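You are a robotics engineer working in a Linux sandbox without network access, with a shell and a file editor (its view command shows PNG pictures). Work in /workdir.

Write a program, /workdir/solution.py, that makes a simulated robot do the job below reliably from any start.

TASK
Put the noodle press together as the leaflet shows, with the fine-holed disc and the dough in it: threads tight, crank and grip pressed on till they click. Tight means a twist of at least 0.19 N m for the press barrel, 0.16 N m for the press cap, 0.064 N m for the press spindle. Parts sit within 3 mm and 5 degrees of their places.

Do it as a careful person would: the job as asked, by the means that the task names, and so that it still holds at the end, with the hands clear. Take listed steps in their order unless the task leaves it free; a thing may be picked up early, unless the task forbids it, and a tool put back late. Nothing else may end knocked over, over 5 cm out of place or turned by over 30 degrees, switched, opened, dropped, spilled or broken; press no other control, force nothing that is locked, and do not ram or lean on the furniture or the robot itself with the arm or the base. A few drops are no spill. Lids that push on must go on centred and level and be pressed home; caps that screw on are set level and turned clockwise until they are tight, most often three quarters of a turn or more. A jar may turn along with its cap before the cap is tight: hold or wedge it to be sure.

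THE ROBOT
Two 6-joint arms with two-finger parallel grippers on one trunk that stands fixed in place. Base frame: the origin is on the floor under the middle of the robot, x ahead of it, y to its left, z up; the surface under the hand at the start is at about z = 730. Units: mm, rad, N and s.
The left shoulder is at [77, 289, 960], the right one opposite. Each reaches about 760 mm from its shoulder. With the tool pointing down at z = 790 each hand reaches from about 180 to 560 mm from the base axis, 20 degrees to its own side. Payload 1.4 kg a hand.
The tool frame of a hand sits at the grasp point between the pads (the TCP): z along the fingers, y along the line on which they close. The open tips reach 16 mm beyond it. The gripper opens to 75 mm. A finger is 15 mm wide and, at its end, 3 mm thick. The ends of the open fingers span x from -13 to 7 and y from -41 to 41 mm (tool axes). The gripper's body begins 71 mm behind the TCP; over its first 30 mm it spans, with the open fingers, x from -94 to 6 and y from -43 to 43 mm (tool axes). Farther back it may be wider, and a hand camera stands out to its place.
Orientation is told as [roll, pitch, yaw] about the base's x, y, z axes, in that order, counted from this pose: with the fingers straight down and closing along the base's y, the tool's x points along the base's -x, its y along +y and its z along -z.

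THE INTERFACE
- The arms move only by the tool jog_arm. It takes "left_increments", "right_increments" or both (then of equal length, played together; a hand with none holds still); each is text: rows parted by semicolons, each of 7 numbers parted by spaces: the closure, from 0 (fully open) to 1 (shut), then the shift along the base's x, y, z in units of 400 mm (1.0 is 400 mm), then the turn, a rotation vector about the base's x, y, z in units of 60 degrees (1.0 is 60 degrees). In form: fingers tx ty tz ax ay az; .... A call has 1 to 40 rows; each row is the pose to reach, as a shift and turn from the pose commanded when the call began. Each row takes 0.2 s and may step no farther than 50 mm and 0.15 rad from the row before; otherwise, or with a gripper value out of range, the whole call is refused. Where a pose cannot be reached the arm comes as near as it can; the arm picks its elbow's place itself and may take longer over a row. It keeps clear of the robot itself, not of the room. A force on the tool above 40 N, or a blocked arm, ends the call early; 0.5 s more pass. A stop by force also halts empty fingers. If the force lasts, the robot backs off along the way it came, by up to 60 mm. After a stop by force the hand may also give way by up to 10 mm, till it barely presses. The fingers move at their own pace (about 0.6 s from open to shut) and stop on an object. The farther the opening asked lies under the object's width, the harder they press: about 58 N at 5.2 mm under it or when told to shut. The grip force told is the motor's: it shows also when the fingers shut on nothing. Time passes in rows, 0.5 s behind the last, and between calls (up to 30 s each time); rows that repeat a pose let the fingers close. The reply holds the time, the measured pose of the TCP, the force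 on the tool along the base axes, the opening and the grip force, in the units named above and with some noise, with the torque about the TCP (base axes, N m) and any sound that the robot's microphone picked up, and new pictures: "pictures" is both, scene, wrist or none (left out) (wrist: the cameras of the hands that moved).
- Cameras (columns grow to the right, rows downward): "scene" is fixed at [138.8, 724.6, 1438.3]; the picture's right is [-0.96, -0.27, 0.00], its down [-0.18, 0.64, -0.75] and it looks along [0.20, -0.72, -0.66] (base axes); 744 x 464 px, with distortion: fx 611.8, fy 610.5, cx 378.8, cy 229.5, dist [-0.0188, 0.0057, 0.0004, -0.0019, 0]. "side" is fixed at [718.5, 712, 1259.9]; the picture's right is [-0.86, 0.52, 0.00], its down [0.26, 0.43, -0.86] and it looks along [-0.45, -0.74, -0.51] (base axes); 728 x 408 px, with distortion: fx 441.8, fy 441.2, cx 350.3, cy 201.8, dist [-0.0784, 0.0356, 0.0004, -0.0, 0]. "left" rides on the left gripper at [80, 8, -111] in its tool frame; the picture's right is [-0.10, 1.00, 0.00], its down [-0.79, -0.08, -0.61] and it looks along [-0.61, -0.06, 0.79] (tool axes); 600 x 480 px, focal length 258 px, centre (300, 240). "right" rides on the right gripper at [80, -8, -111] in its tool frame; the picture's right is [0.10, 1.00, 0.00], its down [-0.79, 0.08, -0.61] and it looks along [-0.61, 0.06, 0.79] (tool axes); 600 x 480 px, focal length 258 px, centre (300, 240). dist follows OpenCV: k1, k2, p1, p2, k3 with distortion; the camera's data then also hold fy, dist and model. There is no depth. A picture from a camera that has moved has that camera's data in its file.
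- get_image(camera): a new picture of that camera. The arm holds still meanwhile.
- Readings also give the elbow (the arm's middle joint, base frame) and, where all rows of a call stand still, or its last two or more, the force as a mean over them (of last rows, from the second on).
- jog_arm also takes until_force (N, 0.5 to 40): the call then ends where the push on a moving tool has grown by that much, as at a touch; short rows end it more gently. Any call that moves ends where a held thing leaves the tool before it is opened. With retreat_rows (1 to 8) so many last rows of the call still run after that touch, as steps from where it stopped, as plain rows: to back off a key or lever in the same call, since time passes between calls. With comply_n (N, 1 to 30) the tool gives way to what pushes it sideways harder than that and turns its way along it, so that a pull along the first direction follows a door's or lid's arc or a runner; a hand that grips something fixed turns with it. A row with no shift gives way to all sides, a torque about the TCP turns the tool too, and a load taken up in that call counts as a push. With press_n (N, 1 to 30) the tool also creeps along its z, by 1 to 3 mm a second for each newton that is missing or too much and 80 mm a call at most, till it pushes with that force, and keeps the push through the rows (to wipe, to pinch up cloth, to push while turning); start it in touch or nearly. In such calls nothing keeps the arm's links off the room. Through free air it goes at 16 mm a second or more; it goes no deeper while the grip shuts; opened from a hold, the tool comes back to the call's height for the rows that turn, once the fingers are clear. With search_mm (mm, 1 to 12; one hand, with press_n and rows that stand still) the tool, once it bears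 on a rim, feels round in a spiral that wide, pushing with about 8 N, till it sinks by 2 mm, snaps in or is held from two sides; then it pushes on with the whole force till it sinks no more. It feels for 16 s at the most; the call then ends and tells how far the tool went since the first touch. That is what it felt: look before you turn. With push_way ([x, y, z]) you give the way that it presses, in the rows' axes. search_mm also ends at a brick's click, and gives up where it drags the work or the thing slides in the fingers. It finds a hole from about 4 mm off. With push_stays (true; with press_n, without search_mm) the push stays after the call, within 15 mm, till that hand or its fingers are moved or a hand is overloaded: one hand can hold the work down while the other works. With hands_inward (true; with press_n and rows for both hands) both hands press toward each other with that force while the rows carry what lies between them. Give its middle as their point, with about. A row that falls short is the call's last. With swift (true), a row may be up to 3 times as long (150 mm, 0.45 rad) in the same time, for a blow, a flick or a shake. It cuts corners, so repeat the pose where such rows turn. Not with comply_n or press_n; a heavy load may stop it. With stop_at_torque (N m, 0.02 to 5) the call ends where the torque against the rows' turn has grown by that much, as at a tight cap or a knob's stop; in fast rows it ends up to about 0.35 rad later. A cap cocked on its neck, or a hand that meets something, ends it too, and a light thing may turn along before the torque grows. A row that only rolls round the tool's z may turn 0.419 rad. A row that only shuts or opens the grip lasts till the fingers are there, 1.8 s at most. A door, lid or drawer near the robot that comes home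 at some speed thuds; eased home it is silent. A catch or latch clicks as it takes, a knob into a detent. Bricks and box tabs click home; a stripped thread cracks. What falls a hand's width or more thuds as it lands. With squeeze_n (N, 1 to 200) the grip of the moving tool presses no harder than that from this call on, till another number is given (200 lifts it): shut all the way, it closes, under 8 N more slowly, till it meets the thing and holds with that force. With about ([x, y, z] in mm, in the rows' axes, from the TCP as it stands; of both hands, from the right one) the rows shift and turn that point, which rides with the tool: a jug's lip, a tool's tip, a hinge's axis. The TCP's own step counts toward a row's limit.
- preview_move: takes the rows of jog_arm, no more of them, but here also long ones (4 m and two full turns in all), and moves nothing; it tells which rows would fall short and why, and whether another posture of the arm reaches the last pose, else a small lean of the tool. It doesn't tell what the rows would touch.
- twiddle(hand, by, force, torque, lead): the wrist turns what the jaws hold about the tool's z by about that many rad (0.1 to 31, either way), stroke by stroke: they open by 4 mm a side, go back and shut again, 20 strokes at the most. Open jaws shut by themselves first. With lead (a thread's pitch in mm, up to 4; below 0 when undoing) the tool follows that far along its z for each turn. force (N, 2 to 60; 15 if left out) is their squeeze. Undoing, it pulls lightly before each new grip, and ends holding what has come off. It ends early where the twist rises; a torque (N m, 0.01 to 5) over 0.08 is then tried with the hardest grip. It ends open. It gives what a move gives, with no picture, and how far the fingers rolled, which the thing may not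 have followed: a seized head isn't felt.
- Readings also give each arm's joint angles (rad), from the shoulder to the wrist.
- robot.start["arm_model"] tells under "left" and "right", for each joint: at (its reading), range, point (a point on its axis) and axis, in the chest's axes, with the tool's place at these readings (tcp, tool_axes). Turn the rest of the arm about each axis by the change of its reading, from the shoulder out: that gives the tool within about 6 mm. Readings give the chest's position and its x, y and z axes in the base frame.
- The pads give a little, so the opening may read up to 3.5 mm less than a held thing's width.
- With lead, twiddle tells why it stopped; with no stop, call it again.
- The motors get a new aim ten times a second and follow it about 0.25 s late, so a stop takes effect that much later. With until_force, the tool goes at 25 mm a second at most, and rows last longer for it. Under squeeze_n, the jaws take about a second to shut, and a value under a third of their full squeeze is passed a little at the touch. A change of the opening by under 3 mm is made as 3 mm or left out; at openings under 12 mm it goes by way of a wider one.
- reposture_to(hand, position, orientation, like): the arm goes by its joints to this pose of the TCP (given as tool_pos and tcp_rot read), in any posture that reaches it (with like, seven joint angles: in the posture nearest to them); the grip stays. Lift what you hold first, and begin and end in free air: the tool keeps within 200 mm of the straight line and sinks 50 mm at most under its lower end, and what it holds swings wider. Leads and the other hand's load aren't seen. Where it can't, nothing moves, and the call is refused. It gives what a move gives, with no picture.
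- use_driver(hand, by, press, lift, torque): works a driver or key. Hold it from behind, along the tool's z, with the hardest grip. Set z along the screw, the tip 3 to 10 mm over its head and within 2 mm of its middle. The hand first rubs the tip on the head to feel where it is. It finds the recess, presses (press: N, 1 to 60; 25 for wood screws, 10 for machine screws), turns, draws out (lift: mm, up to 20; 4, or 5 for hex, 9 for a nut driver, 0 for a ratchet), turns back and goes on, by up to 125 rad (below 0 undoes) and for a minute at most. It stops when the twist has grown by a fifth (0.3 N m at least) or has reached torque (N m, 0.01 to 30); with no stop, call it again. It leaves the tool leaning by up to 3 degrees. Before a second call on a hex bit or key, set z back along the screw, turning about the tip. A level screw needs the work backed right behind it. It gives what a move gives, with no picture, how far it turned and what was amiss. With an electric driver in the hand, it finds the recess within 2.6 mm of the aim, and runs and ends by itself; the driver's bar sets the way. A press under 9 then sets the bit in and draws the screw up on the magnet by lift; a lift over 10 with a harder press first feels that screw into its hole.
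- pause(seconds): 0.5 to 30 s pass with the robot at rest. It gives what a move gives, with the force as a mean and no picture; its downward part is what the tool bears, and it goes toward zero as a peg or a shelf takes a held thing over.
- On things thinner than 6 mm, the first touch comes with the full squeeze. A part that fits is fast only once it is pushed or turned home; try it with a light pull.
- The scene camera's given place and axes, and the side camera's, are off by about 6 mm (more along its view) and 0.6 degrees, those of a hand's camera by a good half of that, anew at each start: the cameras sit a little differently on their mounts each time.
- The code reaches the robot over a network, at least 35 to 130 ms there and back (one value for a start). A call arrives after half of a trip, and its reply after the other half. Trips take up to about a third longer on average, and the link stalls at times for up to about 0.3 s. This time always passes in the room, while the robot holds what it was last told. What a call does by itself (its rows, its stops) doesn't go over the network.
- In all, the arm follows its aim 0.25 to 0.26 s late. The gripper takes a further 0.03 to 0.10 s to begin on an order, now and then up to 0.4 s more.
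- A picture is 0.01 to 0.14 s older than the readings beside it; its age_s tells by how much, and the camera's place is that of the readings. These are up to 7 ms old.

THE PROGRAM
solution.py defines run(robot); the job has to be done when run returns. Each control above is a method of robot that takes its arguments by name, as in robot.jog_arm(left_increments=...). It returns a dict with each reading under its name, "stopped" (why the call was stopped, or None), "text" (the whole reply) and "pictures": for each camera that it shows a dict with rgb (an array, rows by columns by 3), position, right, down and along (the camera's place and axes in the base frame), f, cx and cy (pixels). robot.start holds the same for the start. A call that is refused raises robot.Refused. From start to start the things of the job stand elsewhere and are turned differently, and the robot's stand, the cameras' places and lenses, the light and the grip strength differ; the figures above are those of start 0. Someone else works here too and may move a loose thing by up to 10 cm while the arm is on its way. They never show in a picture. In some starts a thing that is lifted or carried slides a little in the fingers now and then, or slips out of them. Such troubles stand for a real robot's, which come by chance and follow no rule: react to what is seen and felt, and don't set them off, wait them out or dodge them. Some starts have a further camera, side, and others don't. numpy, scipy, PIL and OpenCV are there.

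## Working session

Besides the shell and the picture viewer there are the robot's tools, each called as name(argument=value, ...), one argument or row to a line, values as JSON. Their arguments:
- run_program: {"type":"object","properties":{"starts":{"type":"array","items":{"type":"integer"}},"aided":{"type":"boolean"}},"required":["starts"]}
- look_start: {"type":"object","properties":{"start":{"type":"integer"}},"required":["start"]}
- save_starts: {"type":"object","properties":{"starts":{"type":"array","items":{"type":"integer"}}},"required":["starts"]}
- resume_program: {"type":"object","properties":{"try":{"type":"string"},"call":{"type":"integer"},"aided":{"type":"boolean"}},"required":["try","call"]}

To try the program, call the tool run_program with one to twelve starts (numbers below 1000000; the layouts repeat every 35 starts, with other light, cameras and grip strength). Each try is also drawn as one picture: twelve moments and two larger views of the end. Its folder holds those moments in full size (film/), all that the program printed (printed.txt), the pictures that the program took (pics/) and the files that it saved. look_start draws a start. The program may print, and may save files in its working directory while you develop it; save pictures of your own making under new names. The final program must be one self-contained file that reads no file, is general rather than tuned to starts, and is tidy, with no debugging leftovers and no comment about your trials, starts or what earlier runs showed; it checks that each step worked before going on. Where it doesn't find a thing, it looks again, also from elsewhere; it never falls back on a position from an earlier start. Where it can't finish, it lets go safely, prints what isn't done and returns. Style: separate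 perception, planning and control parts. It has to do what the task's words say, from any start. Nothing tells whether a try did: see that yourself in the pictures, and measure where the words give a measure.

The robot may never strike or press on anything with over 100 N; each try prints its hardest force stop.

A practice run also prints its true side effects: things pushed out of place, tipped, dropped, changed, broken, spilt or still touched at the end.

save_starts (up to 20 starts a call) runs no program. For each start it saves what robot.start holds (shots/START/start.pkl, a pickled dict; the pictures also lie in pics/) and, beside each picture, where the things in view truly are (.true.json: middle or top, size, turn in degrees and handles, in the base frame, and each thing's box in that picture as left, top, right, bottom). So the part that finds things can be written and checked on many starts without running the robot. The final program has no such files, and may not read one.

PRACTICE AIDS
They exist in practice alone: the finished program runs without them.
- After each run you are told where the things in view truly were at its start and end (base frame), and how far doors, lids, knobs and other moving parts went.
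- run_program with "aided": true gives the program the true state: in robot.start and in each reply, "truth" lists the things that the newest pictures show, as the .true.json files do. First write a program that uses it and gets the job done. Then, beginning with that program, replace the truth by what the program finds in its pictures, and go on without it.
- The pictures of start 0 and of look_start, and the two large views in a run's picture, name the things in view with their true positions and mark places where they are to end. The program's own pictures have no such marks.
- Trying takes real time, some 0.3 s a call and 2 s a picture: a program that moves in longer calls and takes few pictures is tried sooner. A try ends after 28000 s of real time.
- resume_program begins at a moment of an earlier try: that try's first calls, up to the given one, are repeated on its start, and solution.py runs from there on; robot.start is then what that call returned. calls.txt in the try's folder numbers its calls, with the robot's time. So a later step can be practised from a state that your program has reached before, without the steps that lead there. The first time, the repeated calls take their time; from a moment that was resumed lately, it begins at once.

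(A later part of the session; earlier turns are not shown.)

```bash
cd /workdir; for d in runs/032_start{0,1,18}; do echo "== $d"; tail -n 4 $d/log.txt | cut -c1-200; tail -n 5 $d/calls.txt 2>/dev/null| cut -c1-200; done; cat src/00_head.py src/10_geometry.py src/15_shapes.py
```

```text
== runs/032_start0
== runs/032_start1
39 51.5 s jog_arm
40 51.5 s get_image
41 53.3 s jog_arm
42 53.4 s get_image
43 56.2 s jog_arm
== runs/032_start18
43 stock missing [] {'spare disc 1': ([331, 153, 747], 1.67), 'spare disc 2': ([331, 324, 747], 1.64), 'disc': ([331, 238, 747], 1.67), 'dough': ([481, 130, 780], 1.69), 'cap': ([278, -268, 756], 1.68
43 MARK disc t 55 wall 78
"""Puts the noodle press together with a two-armed robot.

Lengths are in mm, angles in rad, forces in N. A pose is a 4x4 matrix in the base frame.
"""
from contextlib import suppress
from copy import copy
from dataclasses import dataclass, field
from functools import cached_property

import cv2
import numpy as np
from scipy import ndimage
from scipy.optimize import least_squares
from scipy.spatial import ConvexHull
from scipy.spatial.transform import Rotation
# =============================================================================
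# Geometry
# =============================================================================

X, Y, Z = np.eye(3)
FINGERS_DOWN = np.diag([-1.0, 1.0, -1.0])


def unit(v):
    v = np.asarray(v, float)
    return v / (np.linalg.norm(v, axis=-1, keepdims=True) + 1e-12)


def wrap(angle, period=2 * np.pi):
    return (angle + period / 2) % period - period / 2


def turn(vector):
    """Rotation matrices for rotation vectors (any leading shape)."""
    v = np.asarray(vector, float)
    angle = np.linalg.norm(v, axis=-1)[..., None, None]
    k = np.zeros(v.shape[:-1] + (3, 3))
    k[..., 2, 1], k[..., 0, 2], k[..., 1, 0] = np.moveaxis(unit(v), -1, 0)
    k -= np.swapaxes(k, -1, -2).copy()
    return np.eye(3) + np.sin(angle) * k + (1 - np.cos(angle)) * (k @ k)


def turn_vector(rotation):
    return Rotation.from_matrix(rotation).as_rotvec()


def turn_onto(a, b):
    """The smallest rotation that takes direction a to direction b."""
    a, b = unit(a), unit(b)
    axis = np.cross(a, b)
    if np.linalg.norm(axis) < 1e-9:
        axis = np.cross(a, X if abs(a[0]) < 0.9 else Y)
    return turn(unit(axis) * angle_between(a, b))


def angle_between(a, b):
    return float(np.arccos(np.clip(unit(a) @ unit(b), -1, 1)))


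def heading(v):
    return np.arctan2(v[..., 1], v[..., 0])


def level(angle):
    """The horizontal direction with this heading."""
    return np.stack([np.cos(angle), np.sin(angle), np.zeros_like(angle)], -1)


def pose(position=(0, 0, 0), rotation=np.eye(3)):
    position = np.asarray(position, float)
    out = np.zeros(np.broadcast_shapes(position.shape[:-1], rotation.shape[:-2]) + (4, 4))
    out[..., :3, :3], out[..., :3, 3], out[..., 3, 3] = rotation, position, 1
    return out


def inverse(T):
    back = np.swapaxes(T[..., :3, :3], -1, -2)
    return pose(-np.einsum("...ij,...j->...i", back, T[..., :3, 3]), back)


def place(T, points):
    """Points (n, 3) given in the frame(s) T, in the outer frame."""
    return points @ np.swapaxes(T[..., :3, :3], -1, -2) + T[..., None, :3, 3]


def shifted(T, offset):
    return pose(T[..., :3, 3] + offset, T[..., :3, :3])


def at_height(T, height):
    return shifted(T, (height - T[2, 3]) * Z)


def turned(T, vector, about):
    """The pose T turned about a point of the outer frame."""
    rotation = turn(vector)
    return pose(about - rotation @ np.asarray(about, float), rotation) @ T


def nudged(T, step):
    """The pose T after a shift and turn (6 numbers) in its own axes."""
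    return T @ pose(step[..., :3], turn(step[..., 3:]))


def blend(A, B, shares):
    """Poses on the straight way from A to B."""
    shares = np.asarray(shares, float)[:, None]
    spin = turn(shares * turn_vector(B[:3, :3] @ A[:3, :3].T))
    return pose(A[:3, 3] + shares * (B[:3, 3] - A[:3, 3]), spin @ A[:3, :3])


def gap(A, B):
    """Distance and angle between two poses."""
    return (float(np.linalg.norm(A[:3, 3] - B[:3, 3])),
            float(np.linalg.norm(turn_vector(A[:3, :3] @ B[:3, :3].T))))


def unspun(T, like):
    """The pose T, spun about its own z to be as near as it can to another."""
    return pose(T[:3, 3], turn_onto(like[:3, 2], T[:3, 2]) @ like[:3, :3])


def hand_axes(yaw, pitch=0.0):
    """Tool axes with the fingers leaning by pitch toward the heading yaw, jaws level."""
    yaw, pitch = np.broadcast_arrays(np.asarray(yaw, float), np.asarray(pitch, float))
    return turn(yaw[..., None] * Z) @ turn(-pitch[..., None] * Y) @ FINGERS_DOWN


class Chain:
    """Forward and inverse kinematics of one arm, from the robot's description of it."""

    MOVING = [0, 1, 3, 4, 5, 6]
    LINK_KG = np.array([0.0, 1.4, 1.0, 0.45, 0.35, 0.7])

    def __init__(self, start, side):
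        model = start["arm_model"][side]
        chest = np.array(start["chest position"])
        self.zero = np.array(model["at"])[self.MOVING]
        self.low, self.high = np.array(model["range"])[self.MOVING].T
        self.points = np.array(model["point"])[self.MOVING] + chest
        self.axes = unit(np.array(model["axis"])[self.MOVING])
        tool_axes = Rotation.from_matrix(np.array(model["tool_axes"]).T).as_matrix()
        self.tool = pose(np.array(model["tcp"]) + chest, tool_axes)
        self.base = self.points[0]
        along = (self.points[4] - self.points[5]) @ self.axes[5]
        self.wrist = self.points[5] + along * self.axes[5]

    def links(self, q):
        """How each link has moved from the described posture: (..., 6, 4, 4)."""
        spin = turn((np.asarray(q) - self.zero)[..., None] * self.axes)
        out = pose(self.points - np.einsum("...ij,...j->...i", spin, self.points), spin)
        for j in range(1, 6):
            out[..., j, :, :] = out[..., j - 1, :, :] @ out[..., j, :, :]
        return out

    def fk(self, q):
        return self.links(q)[..., 5, :, :] @ self.tool

    def joints(self, q):
        """A point on each joint's axis, the axes, and the tool's pose."""
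        links = self.links(q)
        spin = links[..., :3, :3]
        return (np.einsum("...ij,...j->...i", spin, self.points) + links[..., :3, 3],
                np.einsum("...ij,...j->...i", spin, self.axes), links[..., 5, :, :] @ self.tool)

    def torques(self, q, force, point):
        """The joints' torques (N m) from a force that acts at a point."""
        points, axes, _ = self.joints(q)
        return 1e-3 * np.cross(axes, point - points) @ force

    def gravity(self, q):
        """The joints' torques (N m) from the arm's own weight."""
        points, axes, tool = self.joints(q)
        ends = np.concatenate([points[..., 1:, :], (points[..., 5, :] + 60 * tool[..., :3, 2])[..., None, :]], -2)
        weights = 9.81 * self.LINK_KG
        moment = np.cumsum((weights[:, None] * (points + ends) / 2)[..., ::-1, :], -2)[..., ::-1, :]
        carried = np.cumsum(weights[::-1])[::-1]
        return 1e-3 * np.sum(axes * np.cross(moment - carried[..., None] * points, -Z), -1)

    def ik(self, T):
        """Joint angles for tool poses, elbow up; NaN where the arm is too short."""
        def about(axis, a, b):
            return np.arctan2(np.cross(a, b) @ axis, np.sum(a * b, -1) - (a @ axis) * (b @ axis))

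        def rotated(axis, angle, v):
            return np.einsum("...ij,...j->...i", turn(angle[..., None] * axis), v)

        def in_range(j, angle):
            middle = (self.low[j] + self.high[j]) / 2 - self.zero[j]
            return middle + wrap(angle - middle)

        a, p = self.axes, self.points
        n = a[1]
        motion = T @ inverse(self.tool)
        wrist = place(motion, self.wrist[None])[..., 0, :]
        t1 = in_range(0, about(a[0], self.wrist - p[0], wrist - p[0]))
        wrist = p[0] + rotated(a[0], -t1, wrist - p[0])
        rest = turn(-t1[..., None] * a[0]) @ motion[..., :3, :3]
        roll_axis = rest @ a[5]
        peak = np.arctan2(n @ np.cross(a[4], a[5]), n @ a[5])
        t5 = peak - np.sign(peak) * np.arccos(np.clip(roll_axis @ n, -1, 1))
        pitch = about(n, rotated(a[4], t5, a[5]), roll_axis)
        roll = turn(-t5[..., None] * a[4]) @ turn(-pitch[..., None] * n) @ rest
        t6 = in_range(5, about(a[5], a[4], roll @ a[4]))
        reach = wrist - rotated(n, pitch, self.wrist - p[3]) - p[1]
        upper, fore = p[2] - p[1], p[3] - p[2]
        bend = about(n, upper, fore)
        lu, lf = np.linalg.norm(upper), np.linalg.norm(fore)
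        with np.errstate(invalid="ignore"):
            t3 = np.arccos((np.sum(reach ** 2, -1) - lu ** 2 - lf ** 2) / (2 * lu * lf)) - bend
        t2 = about(n, upper + rotated(n, t3, fore), reach)
        return self.zero + np.stack([t1, t2, t3, in_range(3, pitch - t2 - t3), t5, t6], -1)

    def room(self, q):
        """The least distance (rad) of any joint to its end; -1 where there is no posture."""
        return np.nan_to_num(np.minimum(q - self.low, self.high - q).min(-1), nan=-1.0)
# =============================================================================
# Shapes of the parts and of the hand
# =============================================================================

class Lathe:
    """A body of revolution about z, from its section: (radius, z) corners, anticlockwise."""

    GRID, RIM = 0.25, 12.0
    steel = False

    def __init__(self, section, at=np.eye(4)):
        self.section, self.at = np.array(section, float), at
        a, b = self.section, np.roll(self.section, -1, 0)
        self.origin = np.array([0.0, a[:, 1].min() - self.RIM])
        self.span = a.max(0) + self.RIM - self.origin
        r, z = np.meshgrid(*[np.arange(0, s + self.GRID, self.GRID) for s in self.span], indexing="ij")
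        cells = np.stack([np.maximum(r, 1e-3), z], -1) + self.origin
        nearest, inside = np.full(r.shape, np.inf), np.zeros(r.shape, bool)
        for p, q in zip(a, b):
            if p[0] == 0 and q[0] == 0:
                continue
            share = np.clip((cells - p) @ (q - p) / ((q - p) @ (q - p)), 0, 1)
            nearest = np.minimum(nearest, np.linalg.norm(cells - p - share[..., None] * (q - p), axis=-1))
            if p[1] != q[1]:
                crossing = p[0] + (cells[..., 1] - p[1]) * (q[0] - p[0]) / (q[1] - p[1])
                inside ^= ((p[1] > cells[..., 1]) != (q[1] > cells[..., 1])) & (cells[..., 0] < crossing)
        self.table = np.where(inside, -nearest, nearest).astype(np.float32)

    def distance(self, points):
        cell = np.stack([np.hypot(points[..., 0], points[..., 1]), points[..., 2]], -1) - self.origin
        near = np.clip(cell, 0, self.span)
        i, j = np.moveaxis(np.rint(near / self.GRID - 1e-3).astype(int), -1, 0)
        return self.table[i, j] + np.linalg.norm(cell - near, axis=-1)

    def edges(self, eye, step):
        """Points and tangents on the creases and on the outline seen from eye."""
        points, tangents = [], []
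        for before, corner, after in zip(np.roll(self.section, 1, 0), self.section, np.roll(self.section, -1, 0)):
            if corner[0] > 0:
                angles = np.linspace(0, 2 * np.pi, max(12, int(2 * np.pi * corner[0] / step)), endpoint=False)
                points.append(corner[0] * level(angles) + corner[1] * Z)
                tangents.append(level(angles + np.pi / 2))
            dr, dz = after - corner
            if dz <= 0:
                continue
            cosine = (corner[0] + dr / dz * (eye[2] - corner[1])) / (np.hypot(eye[0], eye[1]) + 1e-9)
            if abs(cosine) < 1:
                count = max(1, int(np.hypot(dr, dz) / step))
                shares = ((np.arange(count) + 0.5) / count)[:, None]
                for sign in (-1, 1):
                    out = level(heading(eye) + sign * np.arccos(cosine))
                    points.append((corner[0] + shares * dr) * out + (corner[1] + shares * dz) * Z)
                    tangents.append(np.tile(unit(dr * out + dz * Z), (count, 1)))
        return np.vstack(points), np.vstack(tangents)

    def corners(self):
        """Rings of points round the corners of the section, and between those that lie far apart."""
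        ring = level(np.linspace(0, 2 * np.pi, 12, endpoint=False))
        section = np.vstack([np.linspace(a, b, 1 + int(abs(b[1] - a[1]) / 25), endpoint=False)
                             for a, b in zip(self.section, np.roll(self.section, -1, 0))])
        return np.vstack([r * ring + z * Z for r, z in section if r > 0])


class Block:
    """A box between two corners."""

    steel = False

    def __init__(self, low, high, at=np.eye(4)):
        self.low, self.high, self.at = np.array(low, float), np.array(high, float), at

    def distance(self, points):
        over = np.maximum(self.low - points, points - self.high)
        return np.linalg.norm(np.maximum(over, 0), axis=-1) + np.minimum(over.max(-1), 0)

    def corners(self):
        return np.array([np.where(pick, self.high, self.low) for pick in np.ndindex(2, 2, 2)])

    def edges(self, eye, step):
        points, tangents = [], []
        for axis, way in enumerate(np.eye(3)):
            length = self.high[axis] - self.low[axis]
            count = max(2, int(length / step))
            for corner in self.corners():
                if corner[axis] == self.low[axis]:
                    points.append(corner + np.outer((np.arange(count) + 0.5) / count * length, way))
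                    tangents.append(np.tile(way, (count, 1)))
        return np.vstack(points), np.vstack(tangents)


class Shape:
    """A thing's form: the union of some solids, less some holes."""

    def __init__(self, *solids, holes=(), steel=False):
        self.solids, self.holes = solids, holes
        for solid in solids + tuple(holes):
            solid.steel |= steel
        self.corners = np.vstack([place(solid.at, solid.corners()) for solid in solids])
        self.middle = (self.corners.min(0) + self.corners.max(0)) / 2
        self.radius = np.linalg.norm(self.corners - self.middle, axis=1).max()

    def moved(self, motion):
        """This shape's solids after a motion."""
        solids = [copy(solid) for solid in self.solids]
        for solid in solids:
            solid.at = motion @ solid.at
        return Shape(*solids)

    def joined(self, other, where):
        """This shape together with another one, whose pose is given in this one's frame."""
        return Shape(*self.solids, *other.moved(where).solids, holes=self.holes)

    def squashed(self, way, share):
        """This shape, pressed to a share of its width along a direction."""
        return self.moved(pose(rotation=np.eye(3) + (share - 1) * np.outer(way, way)))

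    def distance(self, points):
        """Signed distance of points in the shape's own frame."""
        def to(solid):
            return solid.distance((points - solid.at[:3, 3]) @ np.linalg.inv(solid.at[:3, :3]).T)

        out = np.min([to(solid) for solid in self.solids], 0)
        for hole in self.holes:
            out = np.maximum(out, -to(hole))
        return out

    @cached_property
    def probes(self):
        """Points spread through the shape, and points in a shell round it."""
        stride = max(2.5, self.radius / 12)
        cells = np.stack(np.meshgrid(*[np.arange(a - 12, b + 12, stride) for a, b in zip(self.corners.min(0), self.corners.max(0))]), -1).reshape(-1, 3)
        cells += np.random.default_rng(0).uniform(0, stride, cells.shape)
        distance, planes = self.distance(cells), ConvexHull(self.corners).equations
        inner, shell = cells[distance < 0], cells[(distance > 3) & (distance < 9) & ((cells @ planes[:, :3].T + planes[:, 3]).max(1) > 3)]
        return inner[::len(inner) // 200 + 1], shell[::len(shell) // 200 + 1]

    def blocks(self, starts, ways, lengths):
        """Which of the rays pass through the shape within their lengths."""
        hit = np.zeros(len(starts), bool)
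        middle = np.sum((self.middle - starts) * ways, 1)
        along = np.maximum(0, middle - self.radius)
        last = np.minimum(lengths, middle + self.radius)
        live = np.flatnonzero(along < last)
        while len(live):
            room = self.distance(starts[live] + along[live, None] * ways[live])
            hit[live[room < -0.2]] = True
            along[live] += np.maximum(room, 0.8)
            live = live[(room >= -0.2) & (along[live] < last[live])]
        return hit

    def edges(self, eye, step):
        """Edges in sight from eye: points, their normals across the view, whether on the outline, and whether of steel.

        On the outline the normal points away from the shape.
        """
        points, tangents, steel = [], [], []
        for solid in self.solids + tuple(self.holes):
            p, t = solid.edges(place(np.linalg.inv(solid.at), eye[None])[0], step)
            points.append(place(solid.at, p))
            tangents.append(t @ solid.at[:3, :3].T)
            steel += [solid.steel] * len(p)
        points, tangents = np.vstack(points), np.vstack(tangents)
        ways = unit(eye - points)
        seen = np.abs(self.distance(points)) < 0.4
        seen &= ~self.blocks(points + 0.5 * ways, ways, np.inf)
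        points, ways = points[seen], ways[seen]
        normals = unit(np.cross(tangents[seen], ways))
        eyes = np.tile(eye, (len(points), 1))
        covered = [self.blocks(eyes, unit(points + sign * 0.7 * normals - eye), np.inf) for sign in (1, -1)]
        normals[covered[0] & ~covered[1]] *= -1
        return points, normals, covered[0] != covered[1], np.array(steel)[seen]


@dataclass
class Thing:
    shape: Shape
    pose: np.ndarray
    support = None
    tilted = False

    @property
    def middle(self):
        return place(self.pose, self.shape.middle[None])[0]


BOARD_TOP, TABLE_TOP = 742.0, 730.0
BOARD_HALF = np.array([180.0, 430.0])
ALONG_X = pose(rotation=turn(np.pi / 2 * Y))

# Each part's frame has its origin in the middle of its underside and z up, as the leaflet draws it.
SHAPES = {
    "ring": Shape(Lathe([(19, 0), (29.3, 0), (30.5, 1.3), (30.5, 19), (26.8, 19), (25.3, 16.5), (25.3, 5.5), (19, 5.5)]),
                  Block([29, -5.5, 5], [46, 5.5, 14]),
                  Lathe([(0, 46), (7.5, 46), (9.5, 60), (9.5, 121), (7, 131), (0, 131)], pose([0, 0, 9.5]) @ ALONG_X)),
    "disc": Shape(Lathe([(0, 0), (24.5, 0), (24.5, 2.3), (0, 2.3)])),
    "barrel": Shape(Lathe([(22, 0), (25, 0), (25, 110), (23.7, 110), (22, 107)])),
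    "dough": Shape(Lathe([(0, 0), (18.3, 0), (20.5, 2.5), (20.5, 79.5), (18.3, 82), (0, 82)])),
    "piston": Shape(Lathe([(0, 0), (20, 0), (21.3, 1.5), (21.3, 11.5), (8, 11.5), (8, 24), (0, 24)])),
    "cap": Shape(Lathe([(25.5, 0), (28.6, 0), (28.6, 12), (27, 15), (11.8, 15), (11.8, 30), (7.2, 30), (5.6, 27), (5.6, 11), (25.5, 11)])),
    "spindle": Shape(Lathe([(0, 0), (5, 0), (5, 97), (10.6, 97), (10.6, 109), (0, 109)]),
                     Block([-4.5, -4.5, 109], [4.5, 4.5, 117]), Block([-3.4, -3.4, 118.6], [3.4, 3.4, 119]), steel=True),
    "post": Shape(Lathe([(0, 0), (12.5, 0), (12.5, 10), (0, 10)])),
    "bar": Shape(Block([-13, -3.5, 0], [55, 3.5, 8])),
    "block": Shape(Block([-16, -16, 0], [16, 16, 35])),
    "crank": Shape(Block([-9.5, -9.5, 0], [9.5, 9.5, 10.5]), Block([9, -5.8, 0], [59.5, 5.8, 6]),
                   Lathe([(0, 6), (4, 6), (4, 25), (2.7, 28), (0, 28)], pose([53, 0, 0])),
                   holes=[Block([-4.9, -4.9, -0.01], [4.9, 4.9, 10.51])], steel=True),
    "grip": Shape(Lathe([(4.5, 0), (8, 0), (10.3, 3), (10.3, 21.5), (11.2, 29), (6.8, 35), (0, 35), (0, 23), (4.5, 23)])),
}
SHAPES["press"] = SHAPES["ring"].joined(SHAPES["barrel"], pose(7.3 * Z))
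```

```bash
cd /workdir; cat src/20_sight.py src/25_fit.py
```

```text
# =============================================================================
# Perception: pictures and the calibration of the arms
# =============================================================================

SIDES = ("left", "right")
MIRROR = {"left": np.array([1.0, -1.0, 1.0]), "right": np.ones(3)}
FULL_OPENING = 75.0

# Edges of the open right hand's fingers as its camera sees them; the finger lies to their left.
FINGER_EDGES = np.array([[[8.1, 62.2, -59.5], [4.9, 41.2, 1.2]],
                         [[-12.6, 38.3, 12.4], [-49.1, 39.6, -33.6]],
                         [[7.0, -47.3, -19.0], [5.3, -61.6, -48.9]],
                         [[6.4, -42.0, 5.2], [6.6, -44.8, -11.5]],
                         [[-40.9, -39.6, -22.1], [-8.3, -37.4, 11.3]]])
# Corners (x, thickness, z) of a finger's tip and of its root.
FINGER_PIECES = ([(7, 0, 16), (-10, 0, 16), (7, 4, 16), (-10, 4, 16), (7, 0, -20), (-40, 0, -20), (7, 12, -20), (-40, 8, -20)],
                 [(7, 0, -20), (-40, 0, -20), (7, 12, -20), (-40, 8, -20), (7, 26, -48), (7, 26, -74), (7, 0, -74),
                  (-62, 0, -42), (-94, 0, -74), (-94, 26, -74)])
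PALM = Block([-94, -66, -100], [8, 66, -55])
PLATFORM = Block([-150, -440, 780], [158, 440, 858])


def other_side(side):
    return SIDES[1 - SIDES.index(side)]


def finger_pieces(opening):
    return [(np.array(piece) + opening / 2 * Y) * [1, sign, 1] for piece in FINGER_PIECES for sign in (-1, 1)]


def sample(image, pixels):
    """The image's values at pixel positions of any shape (..., 2)."""
    flat = pixels.reshape(-1, 2).astype(np.float32)
    rows = np.pad(flat, ((0, 1024 - len(flat) % 1024), (0, 0))).reshape(-1, 1024, 2)
    values = cv2.remap(image, rows, None, cv2.INTER_LINEAR, borderMode=cv2.BORDER_REPLICATE)
    return values.reshape((-1,) + image.shape[2:])[:len(flat)].reshape(pixels.shape[:-1] + image.shape[2:])


def ramp(values, none, full):
    return np.clip((values - none) / (full - none), 0, 1)


def peak_offset(values, index):
    """Where between its neighbours the peak at index lies, along the last axis."""
    index = np.clip(index, 1, values.shape[-1] - 2)
    a, b, c = (np.take_along_axis(values, (index + k)[..., None], -1)[..., 0] for k in (-1, 0, 1))
    return index + np.clip(0.5 * (a - c) / (a - 2 * b + c - 1e-9), -1, 1)


class Shot:
    """A picture of a hand camera, with the state of its arm."""

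    def __init__(self, side, picture, q, lean, opening):
        self.side, self.q, self.lean, self.opening = side, q, lean, opening
        self.rgb = picture["rgb"]
        self.focal, self.centre = picture["f"], np.array([picture["cx"], picture["cy"]])
        self.slack = np.zeros(6)
        self.tool = self.camera = self.frame = self.free = self.own_masks = None
        self.border = np.zeros((0, 4))

    def project(self, points, camera=None):
        camera = self.camera if camera is None else camera
        local = (points - camera[:3, 3]) @ camera[:3, :3]
        return self.centre + self.focal * local[..., :2] / np.maximum(local[..., 2:], 1.0)

    def correct(self, motion):
        self.tool, self.camera = motion @ self.tool, motion @ self.camera

    def local_rays(self, pixels):
        return unit(np.concatenate([(pixels - self.centre) / self.focal, np.ones(pixels.shape[:-1] + (1,))], -1))

    def on_plane(self, pixels, height):
        """Where the rays of these pixels meet a level plane."""
        rays = self.local_rays(pixels) @ self.camera[:3, :3].T
        return self.camera[:3, 3] + rays * (height - self.camera[2, 3]) / np.minimum(rays[..., 2:], -1e-3)

    def sees(self, pixels):
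        """Whether these pixels lie in the picture and clear of the hand."""
        return sample(self.free, pixels) > 0

    def before_fingers(self, points):
        """Whether these points lie in the picture between the jaws or in front of them."""
        x, y, _ = place(inverse(self.tool), points).T
        return ((np.abs(y) < self.opening / 2 + 1.5) | (x > 9)) & (sample(self.frame, self.project(points)) > 0)

    def _uncovered(self, pieces, camera):
        """The pixels that lie well outside these convex pieces."""
        covered = np.zeros(self.rgb.shape[:2], np.uint8)
        for piece in pieces:
            cv2.fillConvexPoly(covered, cv2.convexHull(np.rint(self.project(piece, camera)).astype(np.int32)), 1)
        return 1 - cv2.dilate(covered, np.ones((7, 7), np.uint8))

    def mask_hand(self, mount):
        """Marks the pixels that the palm and the picture's margin leave (frame), and the fingers too (free)."""
        self.frame = np.zeros(self.rgb.shape[:2], np.uint8)
        self.frame[4:int(self.project(PALM.corners(), mount)[:, 1].mean()) - 3, 4:-4] = 1
        self.frame &= self._uncovered([PALM.corners()], mount)
        self.free = self.frame & self._uncovered(finger_pieces(self.opening), mount)

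    def mask_other_hand(self, tool, opening):
        """Takes out the pixels that the other hand covers, but for a finger behind what it holds."""
        camera = inverse(tool) @ self.camera
        pieces = [piece for piece in finger_pieces(opening) if np.sign(piece[:, 1].sum()) * unit(camera[:3, 3])[1] > -0.5]
        self.own_masks = self.own_masks or (self.frame, self.free)
        self.frame, self.free = self._uncovered(pieces + [PALM.corners()], camera) & self.own_masks

    def mask_platform(self):
        if self.camera[0, 3] < PLATFORM.high[0]:
            pixels = np.dstack(np.indices(self.free.shape)[::-1])
            uncovered = self.on_plane(pixels, PLATFORM.high[2])[..., 0] > PLATFORM.high[0]
            self.frame &= uncovered
            self.free &= uncovered

    @cached_property
    def tones(self):
        """Colour against the board's: (linear picture, warmth, yellowness, brightness)."""
        image = cv2.GaussianBlur(self.rgb.astype(np.float32), (0, 0), 0.7) + 6
        warmth = np.log(image[..., 0] / image[..., 2])
        lit = (self.free > 0) & (image[..., 1] > 0.6 * np.median(image[self.free > 0][:, 1]))
        coolest = np.percentile(warmth[lit], 8)
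        image /= np.median(image[lit & (warmth < coolest + 0.08)], 0)
        red, green, blue = np.moveaxis(np.log(image), -1, 0)
        return image, red - blue, green - 0.6 * red - 0.4 * blue, green

    @cached_property
    def materials(self):
        """How much each pixel looks like brass or dough, like dark wood, like the table and like the board."""
        _, warmth, yellowness, _ = self.tones
        yellow = ramp(warmth, 0.3, 0.55) * ramp(yellowness, -0.025, 0.015)
        red = ramp(yellowness, -0.10, -0.15)
        board = ramp(warmth, 0.2, 0.08) * ramp(yellowness, -0.04, -0.02) * (self.rgb.min(2) < 245)
        return np.dstack([yellow, red, ramp(warmth, 0.45, 0.65) * (1 - yellow) * (1 - red), board]).astype(np.float32)

    @cached_property
    def slopes(self):
        """The slopes of warmth and of light, each along the columns and the rows."""
        image = cv2.GaussianBlur(self.tones[0], (0, 0), 1.1)
        light = image.mean(2)
        return np.dstack([cv2.Sobel(channel, cv2.CV_32F, *way) / (8 * light + 2)
                          for channel in (image[..., 0] - image[..., 2], light) for way in ((1, 0), (0, 1))])

    def find_border(self):
        """Finds points where the blue board borders on the wooden table, with outward normals."""
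        image, warmth, yellowness, brightness = self.tones
        blue = cv2.morphologyEx(((warmth < 0.3) & (brightness > -1.0)).astype(np.uint8), cv2.MORPH_OPEN, np.ones((3, 3)))
        outlines = [c[::4, 0] for c in cv2.findContours(blue, cv2.RETR_LIST, cv2.CHAIN_APPROX_NONE)[0] if len(c) > 60]
        if not outlines:
            return
        pixels = np.vstack(outlines).astype(float)
        soft = cv2.GaussianBlur(blue.astype(np.float32), (0, 0), 2.5)
        normals = -unit(np.stack([sample(cv2.Sobel(soft, cv2.CV_32F, *d), pixels) for d in ((1, 0), (0, 1))], -1))
        steps = np.arange(-4, 5.1, 0.5)
        across = pixels[:, None] + steps[:, None] * normals[:, None]
        colours = sample(image, across)
        profile = colours[..., 2] - colours[..., 0]
        inner, outer = profile[:, :3].mean(1), profile[:, -3:].mean(1)
        share = np.clip((profile - outer[:, None]) / np.maximum(inner - outer, 1e-3)[:, None], 0, 1)
        edge = pixels + (steps[0] - 0.25 + 0.5 * share.sum(1))[:, None] * normals
        good = (self.sees(across).all(1) & (sample(warmth, pixels - 7 * normals) < 0.17)
                & (sample(warmth, across[:, -1]) > 0.55) & (sample(yellowness, across[:, -1]) < 0.05))
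        self.border = np.c_[edge, normals][good]


class Calibration:
    """Where the hands truly are, given what the motors read, and where the board lies.

    An arm's error is a joint offset, a sag under gravity and a play against the way of its last motion
    (6 numbers each), and its camera's seat on the hand (6 more). All are fitted, with the board's place,
    to the board's borders and the fingers' edges in the hand cameras' pictures.
    """

    EXPECTED = np.r_[np.zeros(6), np.array([0, 1, 1, 4, 4, 0, -2.8, -1, -0.3, -1.4, -1.7, -0.7]) * 1e-3, np.zeros(6)]
    SPREAD = np.r_[np.full(6, 0.03), np.array([0.1, 1.5, 3, 6, 8, 0.1] + [1.0] * 6) * 1e-3, [3.0] * 3, [0.005] * 3]
    SLACK = 0.002

    def __init__(self, start):
        self.chains = {side: Chain(start, side) for side in SIDES}
        self.errors = {side: self.EXPECTED.copy() for side in SIDES}
        self.seats, self.finger_pixels = {}, {}
        for side in SIDES:
            view = start["pictures"][side]
            axes = Rotation.from_matrix(np.array([view["right"], view["down"], view["along"]]).T).as_matrix()
            self.seats[side] = inverse(read_pose(start, side)) @ pose(view["position"], axes)
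        self.board = None
        self.shots = []

    @property
    def board_pose(self):
        return pose([self.board[0], self.board[1], BOARD_TOP], turn(self.board[2] * Z))

    def mount(self, side, errors=None):
        seat = (self.errors[side] if errors is None else errors)[18:]
        return pose(self.seats[side][:3, 3] + seat[:3], turn(seat[3:]) @ self.seats[side][:3, :3])

    def _terms(self, side, q, lean):
        gravity = self.chains[side].gravity(q)
        return np.stack(np.broadcast_arrays(np.ones(6), gravity, lean), -2)

    def bend(self, side, q, lean=0.0):
        """True joint angles less the motors' readings q."""
        return np.sum(self._terms(side, q, lean) * self.errors[side][:18].reshape(3, 6), -2)

    def locate(self, shot):
        true = shot.q + self.bend(shot.side, shot.q, shot.lean) + shot.slack
        shot.tool = self.chains[shot.side].fk(true)
        shot.camera = shot.tool @ self.mount(shot.side)

    def add(self, shot):
        shot.find_border()
        self.shots.append(shot)

    def measure_fingers(self, side):
        """Finds the open fingers' edges in the mean of the side's pictures."""
        shots = [s for s in self.shots if s.side == side and s.opening > FULL_OPENING - 1]
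        grey = cv2.GaussianBlur(np.mean([s.rgb.mean(2) for s in shots], 0).astype(np.float32), (0, 0), 0.6)
        errors = self.errors[side]
        for reach in (14, 8, 4, 3):
            points, normals = self._finger_lines(side, errors, shots[0])
            steps = np.arange(-reach, reach + 0.1, 0.5)
            profile = sample(grey, points[..., None, :] + steps[:, None] * normals[..., None, :])
            slope = np.gradient(profile, axis=-1)
            offsets = steps[0] + 0.5 * peak_offset(slope, slope.argmax(-1))
            self.finger_pixels[side] = (points + offsets[..., None] * normals, shots[0])

            def misfit(seat):
                return np.r_[self._finger_misfit(side, np.r_[errors[:18], seat]), seat / self.SPREAD[18:]]

            errors[18:] = least_squares(misfit, errors[18:], loss="soft_l1", x_scale=self.SPREAD[18:]).x
        for shot in shots:
            shot.mask_hand(self.mount(side))

    def _finger_lines(self, side, errors, shot):
        ends = shot.project(FINGER_EDGES * MIRROR[side], self.mount(side, errors))
        way = ends[:, 1:] - ends[:, :1]
        normals = unit(way[..., ::-1] * [-1, 1]) * MIRROR[side][1]
        return ends[:, :1] + np.linspace(0, 1, 12)[:, None] * way, normals

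    def _finger_misfit(self, side, errors):
        pixels, shot = self.finger_pixels[side]
        points, normals = self._finger_lines(side, errors, shot)
        return np.sum((pixels - points) * normals, -1).ravel() / 1.5

    def guess_board(self):
        """A first place for the board: the rectangle that holds most of the borders seen."""
        points, normals = [], []
        for shot in self.shots:
            here = shot.on_plane(shot.border[:, :2], BOARD_TOP)
            along = shot.on_plane(shot.border[:, :2] + shot.border[:, :1:-1] * [-1, 1], BOARD_TOP) - here
            near = np.linalg.norm(here - shot.camera[:3, 3], axis=1) < 650
            points.append(here[near, :2])
            normals.append(unit(np.cross(Z, along))[near, :2])
        points, normals = np.vstack(points), np.vstack(normals)
        yaw = np.angle(np.sum(np.exp(4j * heading(normals)))) / 4
        axes = turn(yaw * Z)[:2, :2]
        points, normals = points @ axes, normals @ axes
        middle = []
        for k in range(2):
            on = np.abs(normals[:, k]) > 0.95
            votes = points[on, k] - np.sign(normals[on, k]) * BOARD_HALF[k]
            support = np.exp(-0.5 * ((votes[:, None] - votes) / 25) ** 2).sum(1)
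            middle.append(votes[support.argmax()])
        self.board = np.r_[axes @ middle, yaw]

    def _border_misfit(self, shot, camera, board, which=None):
        """Distances (pixels) of the shot's border points from the board's four borders, or from one each."""
        local = inverse(pose([board[0], board[1], BOARD_TOP], turn(board[2] * Z))) @ camera
        outward = np.array([X, -X, Y, -Y])
        on_border = outward * np.repeat(BOARD_HALF, 2)[:, None]
        beyond = np.sum((local[:3, 3] - on_border) * outward, 1) > 0
        on_border[beyond, 2] = TABLE_TOP - BOARD_TOP
        planes = unit(np.cross(np.cross(Z, outward), local[:3, 3] - on_border)) @ local[:3, :3]
        misfit = shot.focal * shot.local_rays(shot.border[:, :2]) @ planes.T
        if which is None:
            return np.where(shot.border[:, 2:] @ unit(planes[:, :2]).T > 0.9, np.abs(misfit), np.inf)
        return misfit[np.arange(len(misfit)), which]

    def _shot_equations(self, shot, gate):
        """Normal equations of one shot in (its joint angles, its camera's seat, the board)."""
        apart = self._border_misfit(shot, shot.camera, self.board)
        which = apart.argmin(1)
        used = apart.min(1) < gate
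        true = shot.q + self.bend(shot.side, shot.q, shot.lean) + shot.slack
        misfit = self._border_misfit(shot, shot.camera, self.board, which)[used]
        tiny, errors = 1e-5, self.errors[shot.side]
        cameras = list(self.chains[shot.side].fk(true + tiny * np.eye(6)) @ self.mount(shot.side))
        cameras += [shot.tool @ self.mount(shot.side, errors + step) for step in tiny * np.eye(24)[18:]]
        moved = [self._border_misfit(shot, camera, self.board, which) for camera in cameras]
        moved += [self._border_misfit(shot, shot.camera, self.board + step, which) for step in tiny * np.eye(3)]
        slopes = (np.array(moved).T[used] - misfit[:, None]) / tiny
        weights = 1 / (1 + (4 * misfit / gate) ** 2) / max(1.0, gate / 4) ** 2
        return slopes.T @ (slopes * weights[:, None]), slopes.T @ (weights * misfit), misfit

    def solve(self, gates):
        """Refits everything, counting border points within each gate (pixels) in turn.

        Returns, for each side, how many points agree in the end.
        """
        spread = np.r_[self.SPREAD, self.SPREAD, 300, 300, 0.3]
        for gate in gates:
            state = np.r_[[self.errors[side] - self.EXPECTED for side in SIDES]].ravel()
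            normal, pull = np.diag(spread ** -2.0), np.r_[state, 0, 0, 0] / spread ** 2
            follow, agreeing = [], dict.fromkeys(SIDES, 0)
            for shot in self.shots:
                if len(shot.border) < 8:
                    continue
                H, g, misfit = self._shot_equations(shot, gate)
                agreeing[shot.side] += int(np.sum(np.abs(misfit) < 1))
                first = 24 * SIDES.index(shot.side)
                spreads = np.zeros((15, 51))
                spreads[:6, first:first + 18] = np.hstack([np.diag(t) for t in self._terms(shot.side, shot.q, shot.lean)])
                spreads[6:12, first + 18:first + 24], spreads[12:, 48:] = np.eye(6), np.eye(3)
                own = np.linalg.inv(H[:6, :6] + np.eye(6) / self.SLACK ** 2)
                own_pull, coupling = g[:6] + shot.slack / self.SLACK ** 2, H[:6] @ spreads
                normal += spreads.T @ H @ spreads - coupling.T @ own @ coupling
                pull += spreads.T @ g - coupling.T @ own @ own_pull
                follow.append((shot, own, own_pull, coupling))
            for side in self.finger_pixels:
                first, errors = 24 * SIDES.index(side), self.errors[side]
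                misfit = self._finger_misfit(side, errors)
                slopes = np.array([self._finger_misfit(side, errors + step) - misfit for step in 1e-5 * np.eye(24)]).T / 1e-5
                weights = 1 / (1 + (2 * misfit) ** 2)
                normal[first:first + 24, first:first + 24] += slopes.T @ (slopes * weights[:, None])
                pull[first:first + 24] += slopes.T @ (weights * misfit)
            step = -np.linalg.solve(normal, pull)
            self.errors["left"] += step[:24]
            self.errors["right"] += step[24:48]
            self.board += step[48:]
            self.covariance = np.linalg.inv(normal)
            for shot, own, own_pull, coupling in follow:
                shot.slack = shot.slack - own @ (own_pull + coupling @ step)
            for shot in self.shots:
                self.locate(shot)
        return agreeing


def read_pose(reply, side):
    """The tool's pose as the motors tell it."""
    return pose(reply[side + "_tool_pos"], Rotation.from_euler("xyz", reply[side + "_tcp_rot"]).as_matrix() @ FINGERS_DOWN)
# =============================================================================
# Perception: fitting shapes to the edges in pictures
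# =============================================================================

@dataclass
class Belief:
    """Where a shape is thought to be; spread is the doubt in shift and turn along the axes of pivot."""

    shape: Shape
    pose: np.ndarray
    spread: np.ndarray
    pivot: np.ndarray = None
    match: float = 0.0
    seen: float = 0.0
    doubt: np.ndarray = None
    step: np.ndarray = field(default_factory=lambda: np.zeros(6))

    def __post_init__(self):
        self.spread = np.array(self.spread, float)
        self.pivot = self.pose if self.pivot is None else self.pivot
        self.offset = inverse(self.pivot) @ self.pose

    def advance(self, step):
        self.step = self.step + step
        self.pose = nudged(self.pivot, self.step) @ self.offset


def edge_contrast(hue, shade, outline, steel):
    """How much the slopes of warmth and light look like an edge; at the outline of brass or wood the colour should cool outward."""
    return np.where(outline, np.hypot(np.where((hue < 0) | steel, hue, 0.3 * hue), 0.5 * shade), np.hypot(0.5 * hue, shade))


class EdgeTrace:
    """A shape's edges in one shot, and the picture's edges that lie near them."""

    CHOICES = 4

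    def __init__(self, belief, shot, camera, screens):
        eye = place(inverse(belief.pose), camera[None, :3, 3])[0]
        pitch = np.clip(3.0 * np.linalg.norm(eye - belief.shape.middle) / shot.focal, 1.0, 4.0)
        points, normals, outline, steel = belief.shape.edges(eye, pitch)
        points, normals = place(belief.pose, points), normals @ belief.pose[:3, :3].T
        pixels = shot.project(points, camera)
        across = unit(shot.project(points + 0.1 * normals, camera) - pixels)
        fore = shot.before_fingers(points)
        keep = (fore | shot.sees(pixels)) & ((points - camera[:3, 3]) @ camera[:3, 2] > 20)
        for shape, where in screens:
            local = place(inverse(where), np.vstack([camera[:3, 3], points[keep]]))
            ways = local[1:] - local[0]
            keep[keep] = ~shape.blocks(np.tile(local[0], (len(ways), 1)), unit(ways), np.linalg.norm(ways, axis=1) - 1)
        self.share = keep.mean() if len(keep) else 0.0
        self.points, self.pixels, self.across, self.outline, self.steel = (a[keep] for a in (points, pixels, across, outline, steel))
        self.on_finger = ~shot.sees(self.pixels)

    def find_edges(self, shot, reach):
        steps = np.arange(-reach - 1, reach + 1.1, 0.5)
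        line = self.pixels[:, None] + steps[:, None] * self.across[:, None]
        along = self.across[:, None, ::-1] * [-1, 1]
        colours = np.mean([sample(shot.tones[0], line + k * along) for k in (-1.3, 0, 1.3)], 0)
        light = colours.mean(-1)
        scale = ndimage.uniform_filter1d(light, 7, axis=1) + 0.25
        contrast = edge_contrast(np.gradient(colours[..., 0] - colours[..., 2], 0.5, axis=1) / scale,
                                 np.gradient(light, 0.5, axis=1) / scale, self.outline[:, None], self.steel[:, None])
        peaks = np.zeros_like(contrast)
        inner = contrast[:, 1:-1]
        peaks[:, 1:-1] = inner * (inner >= contrast[:, :-2]) * (inner > contrast[:, 2:])
        peaks *= np.where(self.on_finger[:, None], np.gradient(light, axis=1) < 0, shot.sees(line))
        best = np.argsort(-peaks, 1)[:, :self.CHOICES]
        strength = np.take_along_axis(peaks, best, 1) ** 2
        self.strength = strength / (strength + np.where(self.outline, 0.08, 0.05)[:, None] ** 2)
        self.offsets = steps[0] + 0.5 * np.stack([peak_offset(contrast, index) for index in best.T], 1)

    def slopes(self, shot, camera, pivot):
        """How far each point moves across its edge (pixels) for a shift and turn of the shape about pivot."""
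        local = (self.points - camera[:3, 3]) @ camera[:3, :3]
        pull = np.c_[self.across, -np.sum(self.across * local[:, :2], 1) / local[:, 2]] * (shot.focal / local[:, 2:])
        pull = pull @ camera[:3, :3].T
        return np.c_[pull @ pivot[:3, :3], np.cross(self.points - pivot[:3, 3], pull) @ pivot[:3, :3]]

    def agreement(self, moved, blur):
        """For each point: how surely an edge lies near it, and how far off (pixels)."""
        apart = self.offsets - moved[:, None]
        likely = self.strength * np.exp(-0.5 * (apart / blur) ** 2)
        total = likely.sum(1)
        return total / (total + 0.15), np.sum(likely * apart, 1) / (total + 1e-9)


def scan_shape(belief, shots, steps, screens=()):
    """Moves a belief by the one of these steps (n, 6) that lays its outline best on the pictures' edges."""
    motions = nudged(belief.pivot, steps) @ inverse(belief.pivot)
    scores = -np.sum((steps / (belief.spread + 1e-7)) ** 2, 1) / 8
    for shot in shots:
        trace = EdgeTrace(belief, shot, shot.camera, screens)
        use = np.flatnonzero((trace.outline | trace.steel) & ~trace.on_finger)
        use = use[::len(use) // 150 + 1]
        outline, steel = trace.outline[use], trace.steel[use]
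        pixels = shot.project(place(motions, trace.points[use]))
        slopes = sample(shot.slopes, pixels).reshape(pixels.shape[:2] + (2, 2))
        contrast = edge_contrast(*np.einsum("npkd,pd->knp", slopes, trace.across[use]), outline, steel) ** 2
        inner, outer = (sample(shot.materials, pixels + side * 3 * trace.across[use]) for side in (-1, 1))
        bordering = outline * np.sum((inner - outer) * np.where(steel[:, None], -0.5, [0.5, 0.5, 0, -0.5]), -1)
        scores += np.where(shot.sees(pixels), contrast / (contrast + 0.06 ** 2) + bordering, 0.6).sum(1)
    belief.advance(steps[scores.argmax()])


def level_steps(reach, stride, spins=(0.0,)):
    """Steps on a level grid, each with every spin."""
    line = np.arange(-(reach // stride), reach // stride + 1) * stride
    return np.array([(x, y, 0, 0, 0, spin) for x in line for y in line if np.hypot(x, y) <= reach for spin in spins])


def fit_shapes(beliefs, shots, reaches=(7, 3, 2), screens=(), shakes=None):
    """Moves the beliefs till their edges lie on those in the shots.

    shakes gives each shot's doubt (mm) about its camera's place; screens are (shape, pose) that hide
    things. Each belief gets its match (share of its edges found), seen (share of them in view) and doubt.
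    """
    shakes = np.zeros(len(shots)) if shakes is None else np.broadcast_to(shakes, len(shots))
    spread = np.concatenate([b.spread for b in beliefs] + [np.repeat([1.0, 0.004], 3) * s for s in shakes]) + 1e-7
    state = np.zeros(len(spread))
    first_shot = 6 * len(beliefs)
    for reach in reaches:
        traces = []
        for k, shot in enumerate(shots):
            camera = nudged(shot.camera, state[first_shot + 6 * k:][:6])
            for i, belief in enumerate(beliefs):
                others = list(screens) + [(b.shape, b.pose) for b in beliefs if b is not belief]
                trace = EdgeTrace(belief, shot, camera, others)
                if len(trace.points):
                    trace.find_edges(shot, reach)
                    slopes = np.c_[trace.slopes(shot, camera, nudged(belief.pivot, belief.step)), -trace.slopes(shot, camera, camera)]
                    traces.append((belief, trace, slopes, np.r_[6 * i:6 * i + 6, first_shot + 6 * k + np.arange(6)]))
        step = np.zeros(len(spread))
        for blur in np.geomspace(reach / 2, max(0.5, reach / 7), 8):
            normal, pull = np.diag(spread ** -2.0), -(state + step) / spread ** 2
            for _, trace, slopes, index in traces:
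                sure, apart = trace.agreement(slopes @ step[index], blur)
                weights = sure * np.where(trace.outline, 1.0, 0.5) / (1.5 ** 2 + blur ** 2)
                normal[np.ix_(index, index)] += slopes.T @ (slopes * weights[:, None])
                pull[index] += slopes.T @ (weights * apart)
            step += np.linalg.solve(normal * spread * spread[:, None], pull * spread) * spread
        state += step
        for i, belief in enumerate(beliefs):
            belief.advance(step[6 * i:6 * i + 6])
    covariance = np.linalg.inv(normal * spread * spread[:, None]) * spread * spread[:, None]
    for i, belief in enumerate(beliefs):
        mine = [(trace, trace.agreement(slopes @ step[index], 0.7)[0]) for b, trace, slopes, index in traces if b is belief]
        weights = np.concatenate([np.where(trace.outline, 1.0, 0.3) for trace, _ in mine] + [[1e-6]])
        belief.match = float(weights @ np.concatenate([sure for _, sure in mine] + [[0]]) / weights.sum() / 0.87)
        belief.seen = max([trace.share for trace, _ in mine], default=0.0)
        belief.doubt = np.sqrt(np.diag(covariance)[6 * i:6 * i + 6])
    return [nudged(shot.camera, state[first_shot + 6 * k:][:6]) for k, shot in enumerate(shots)]
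```

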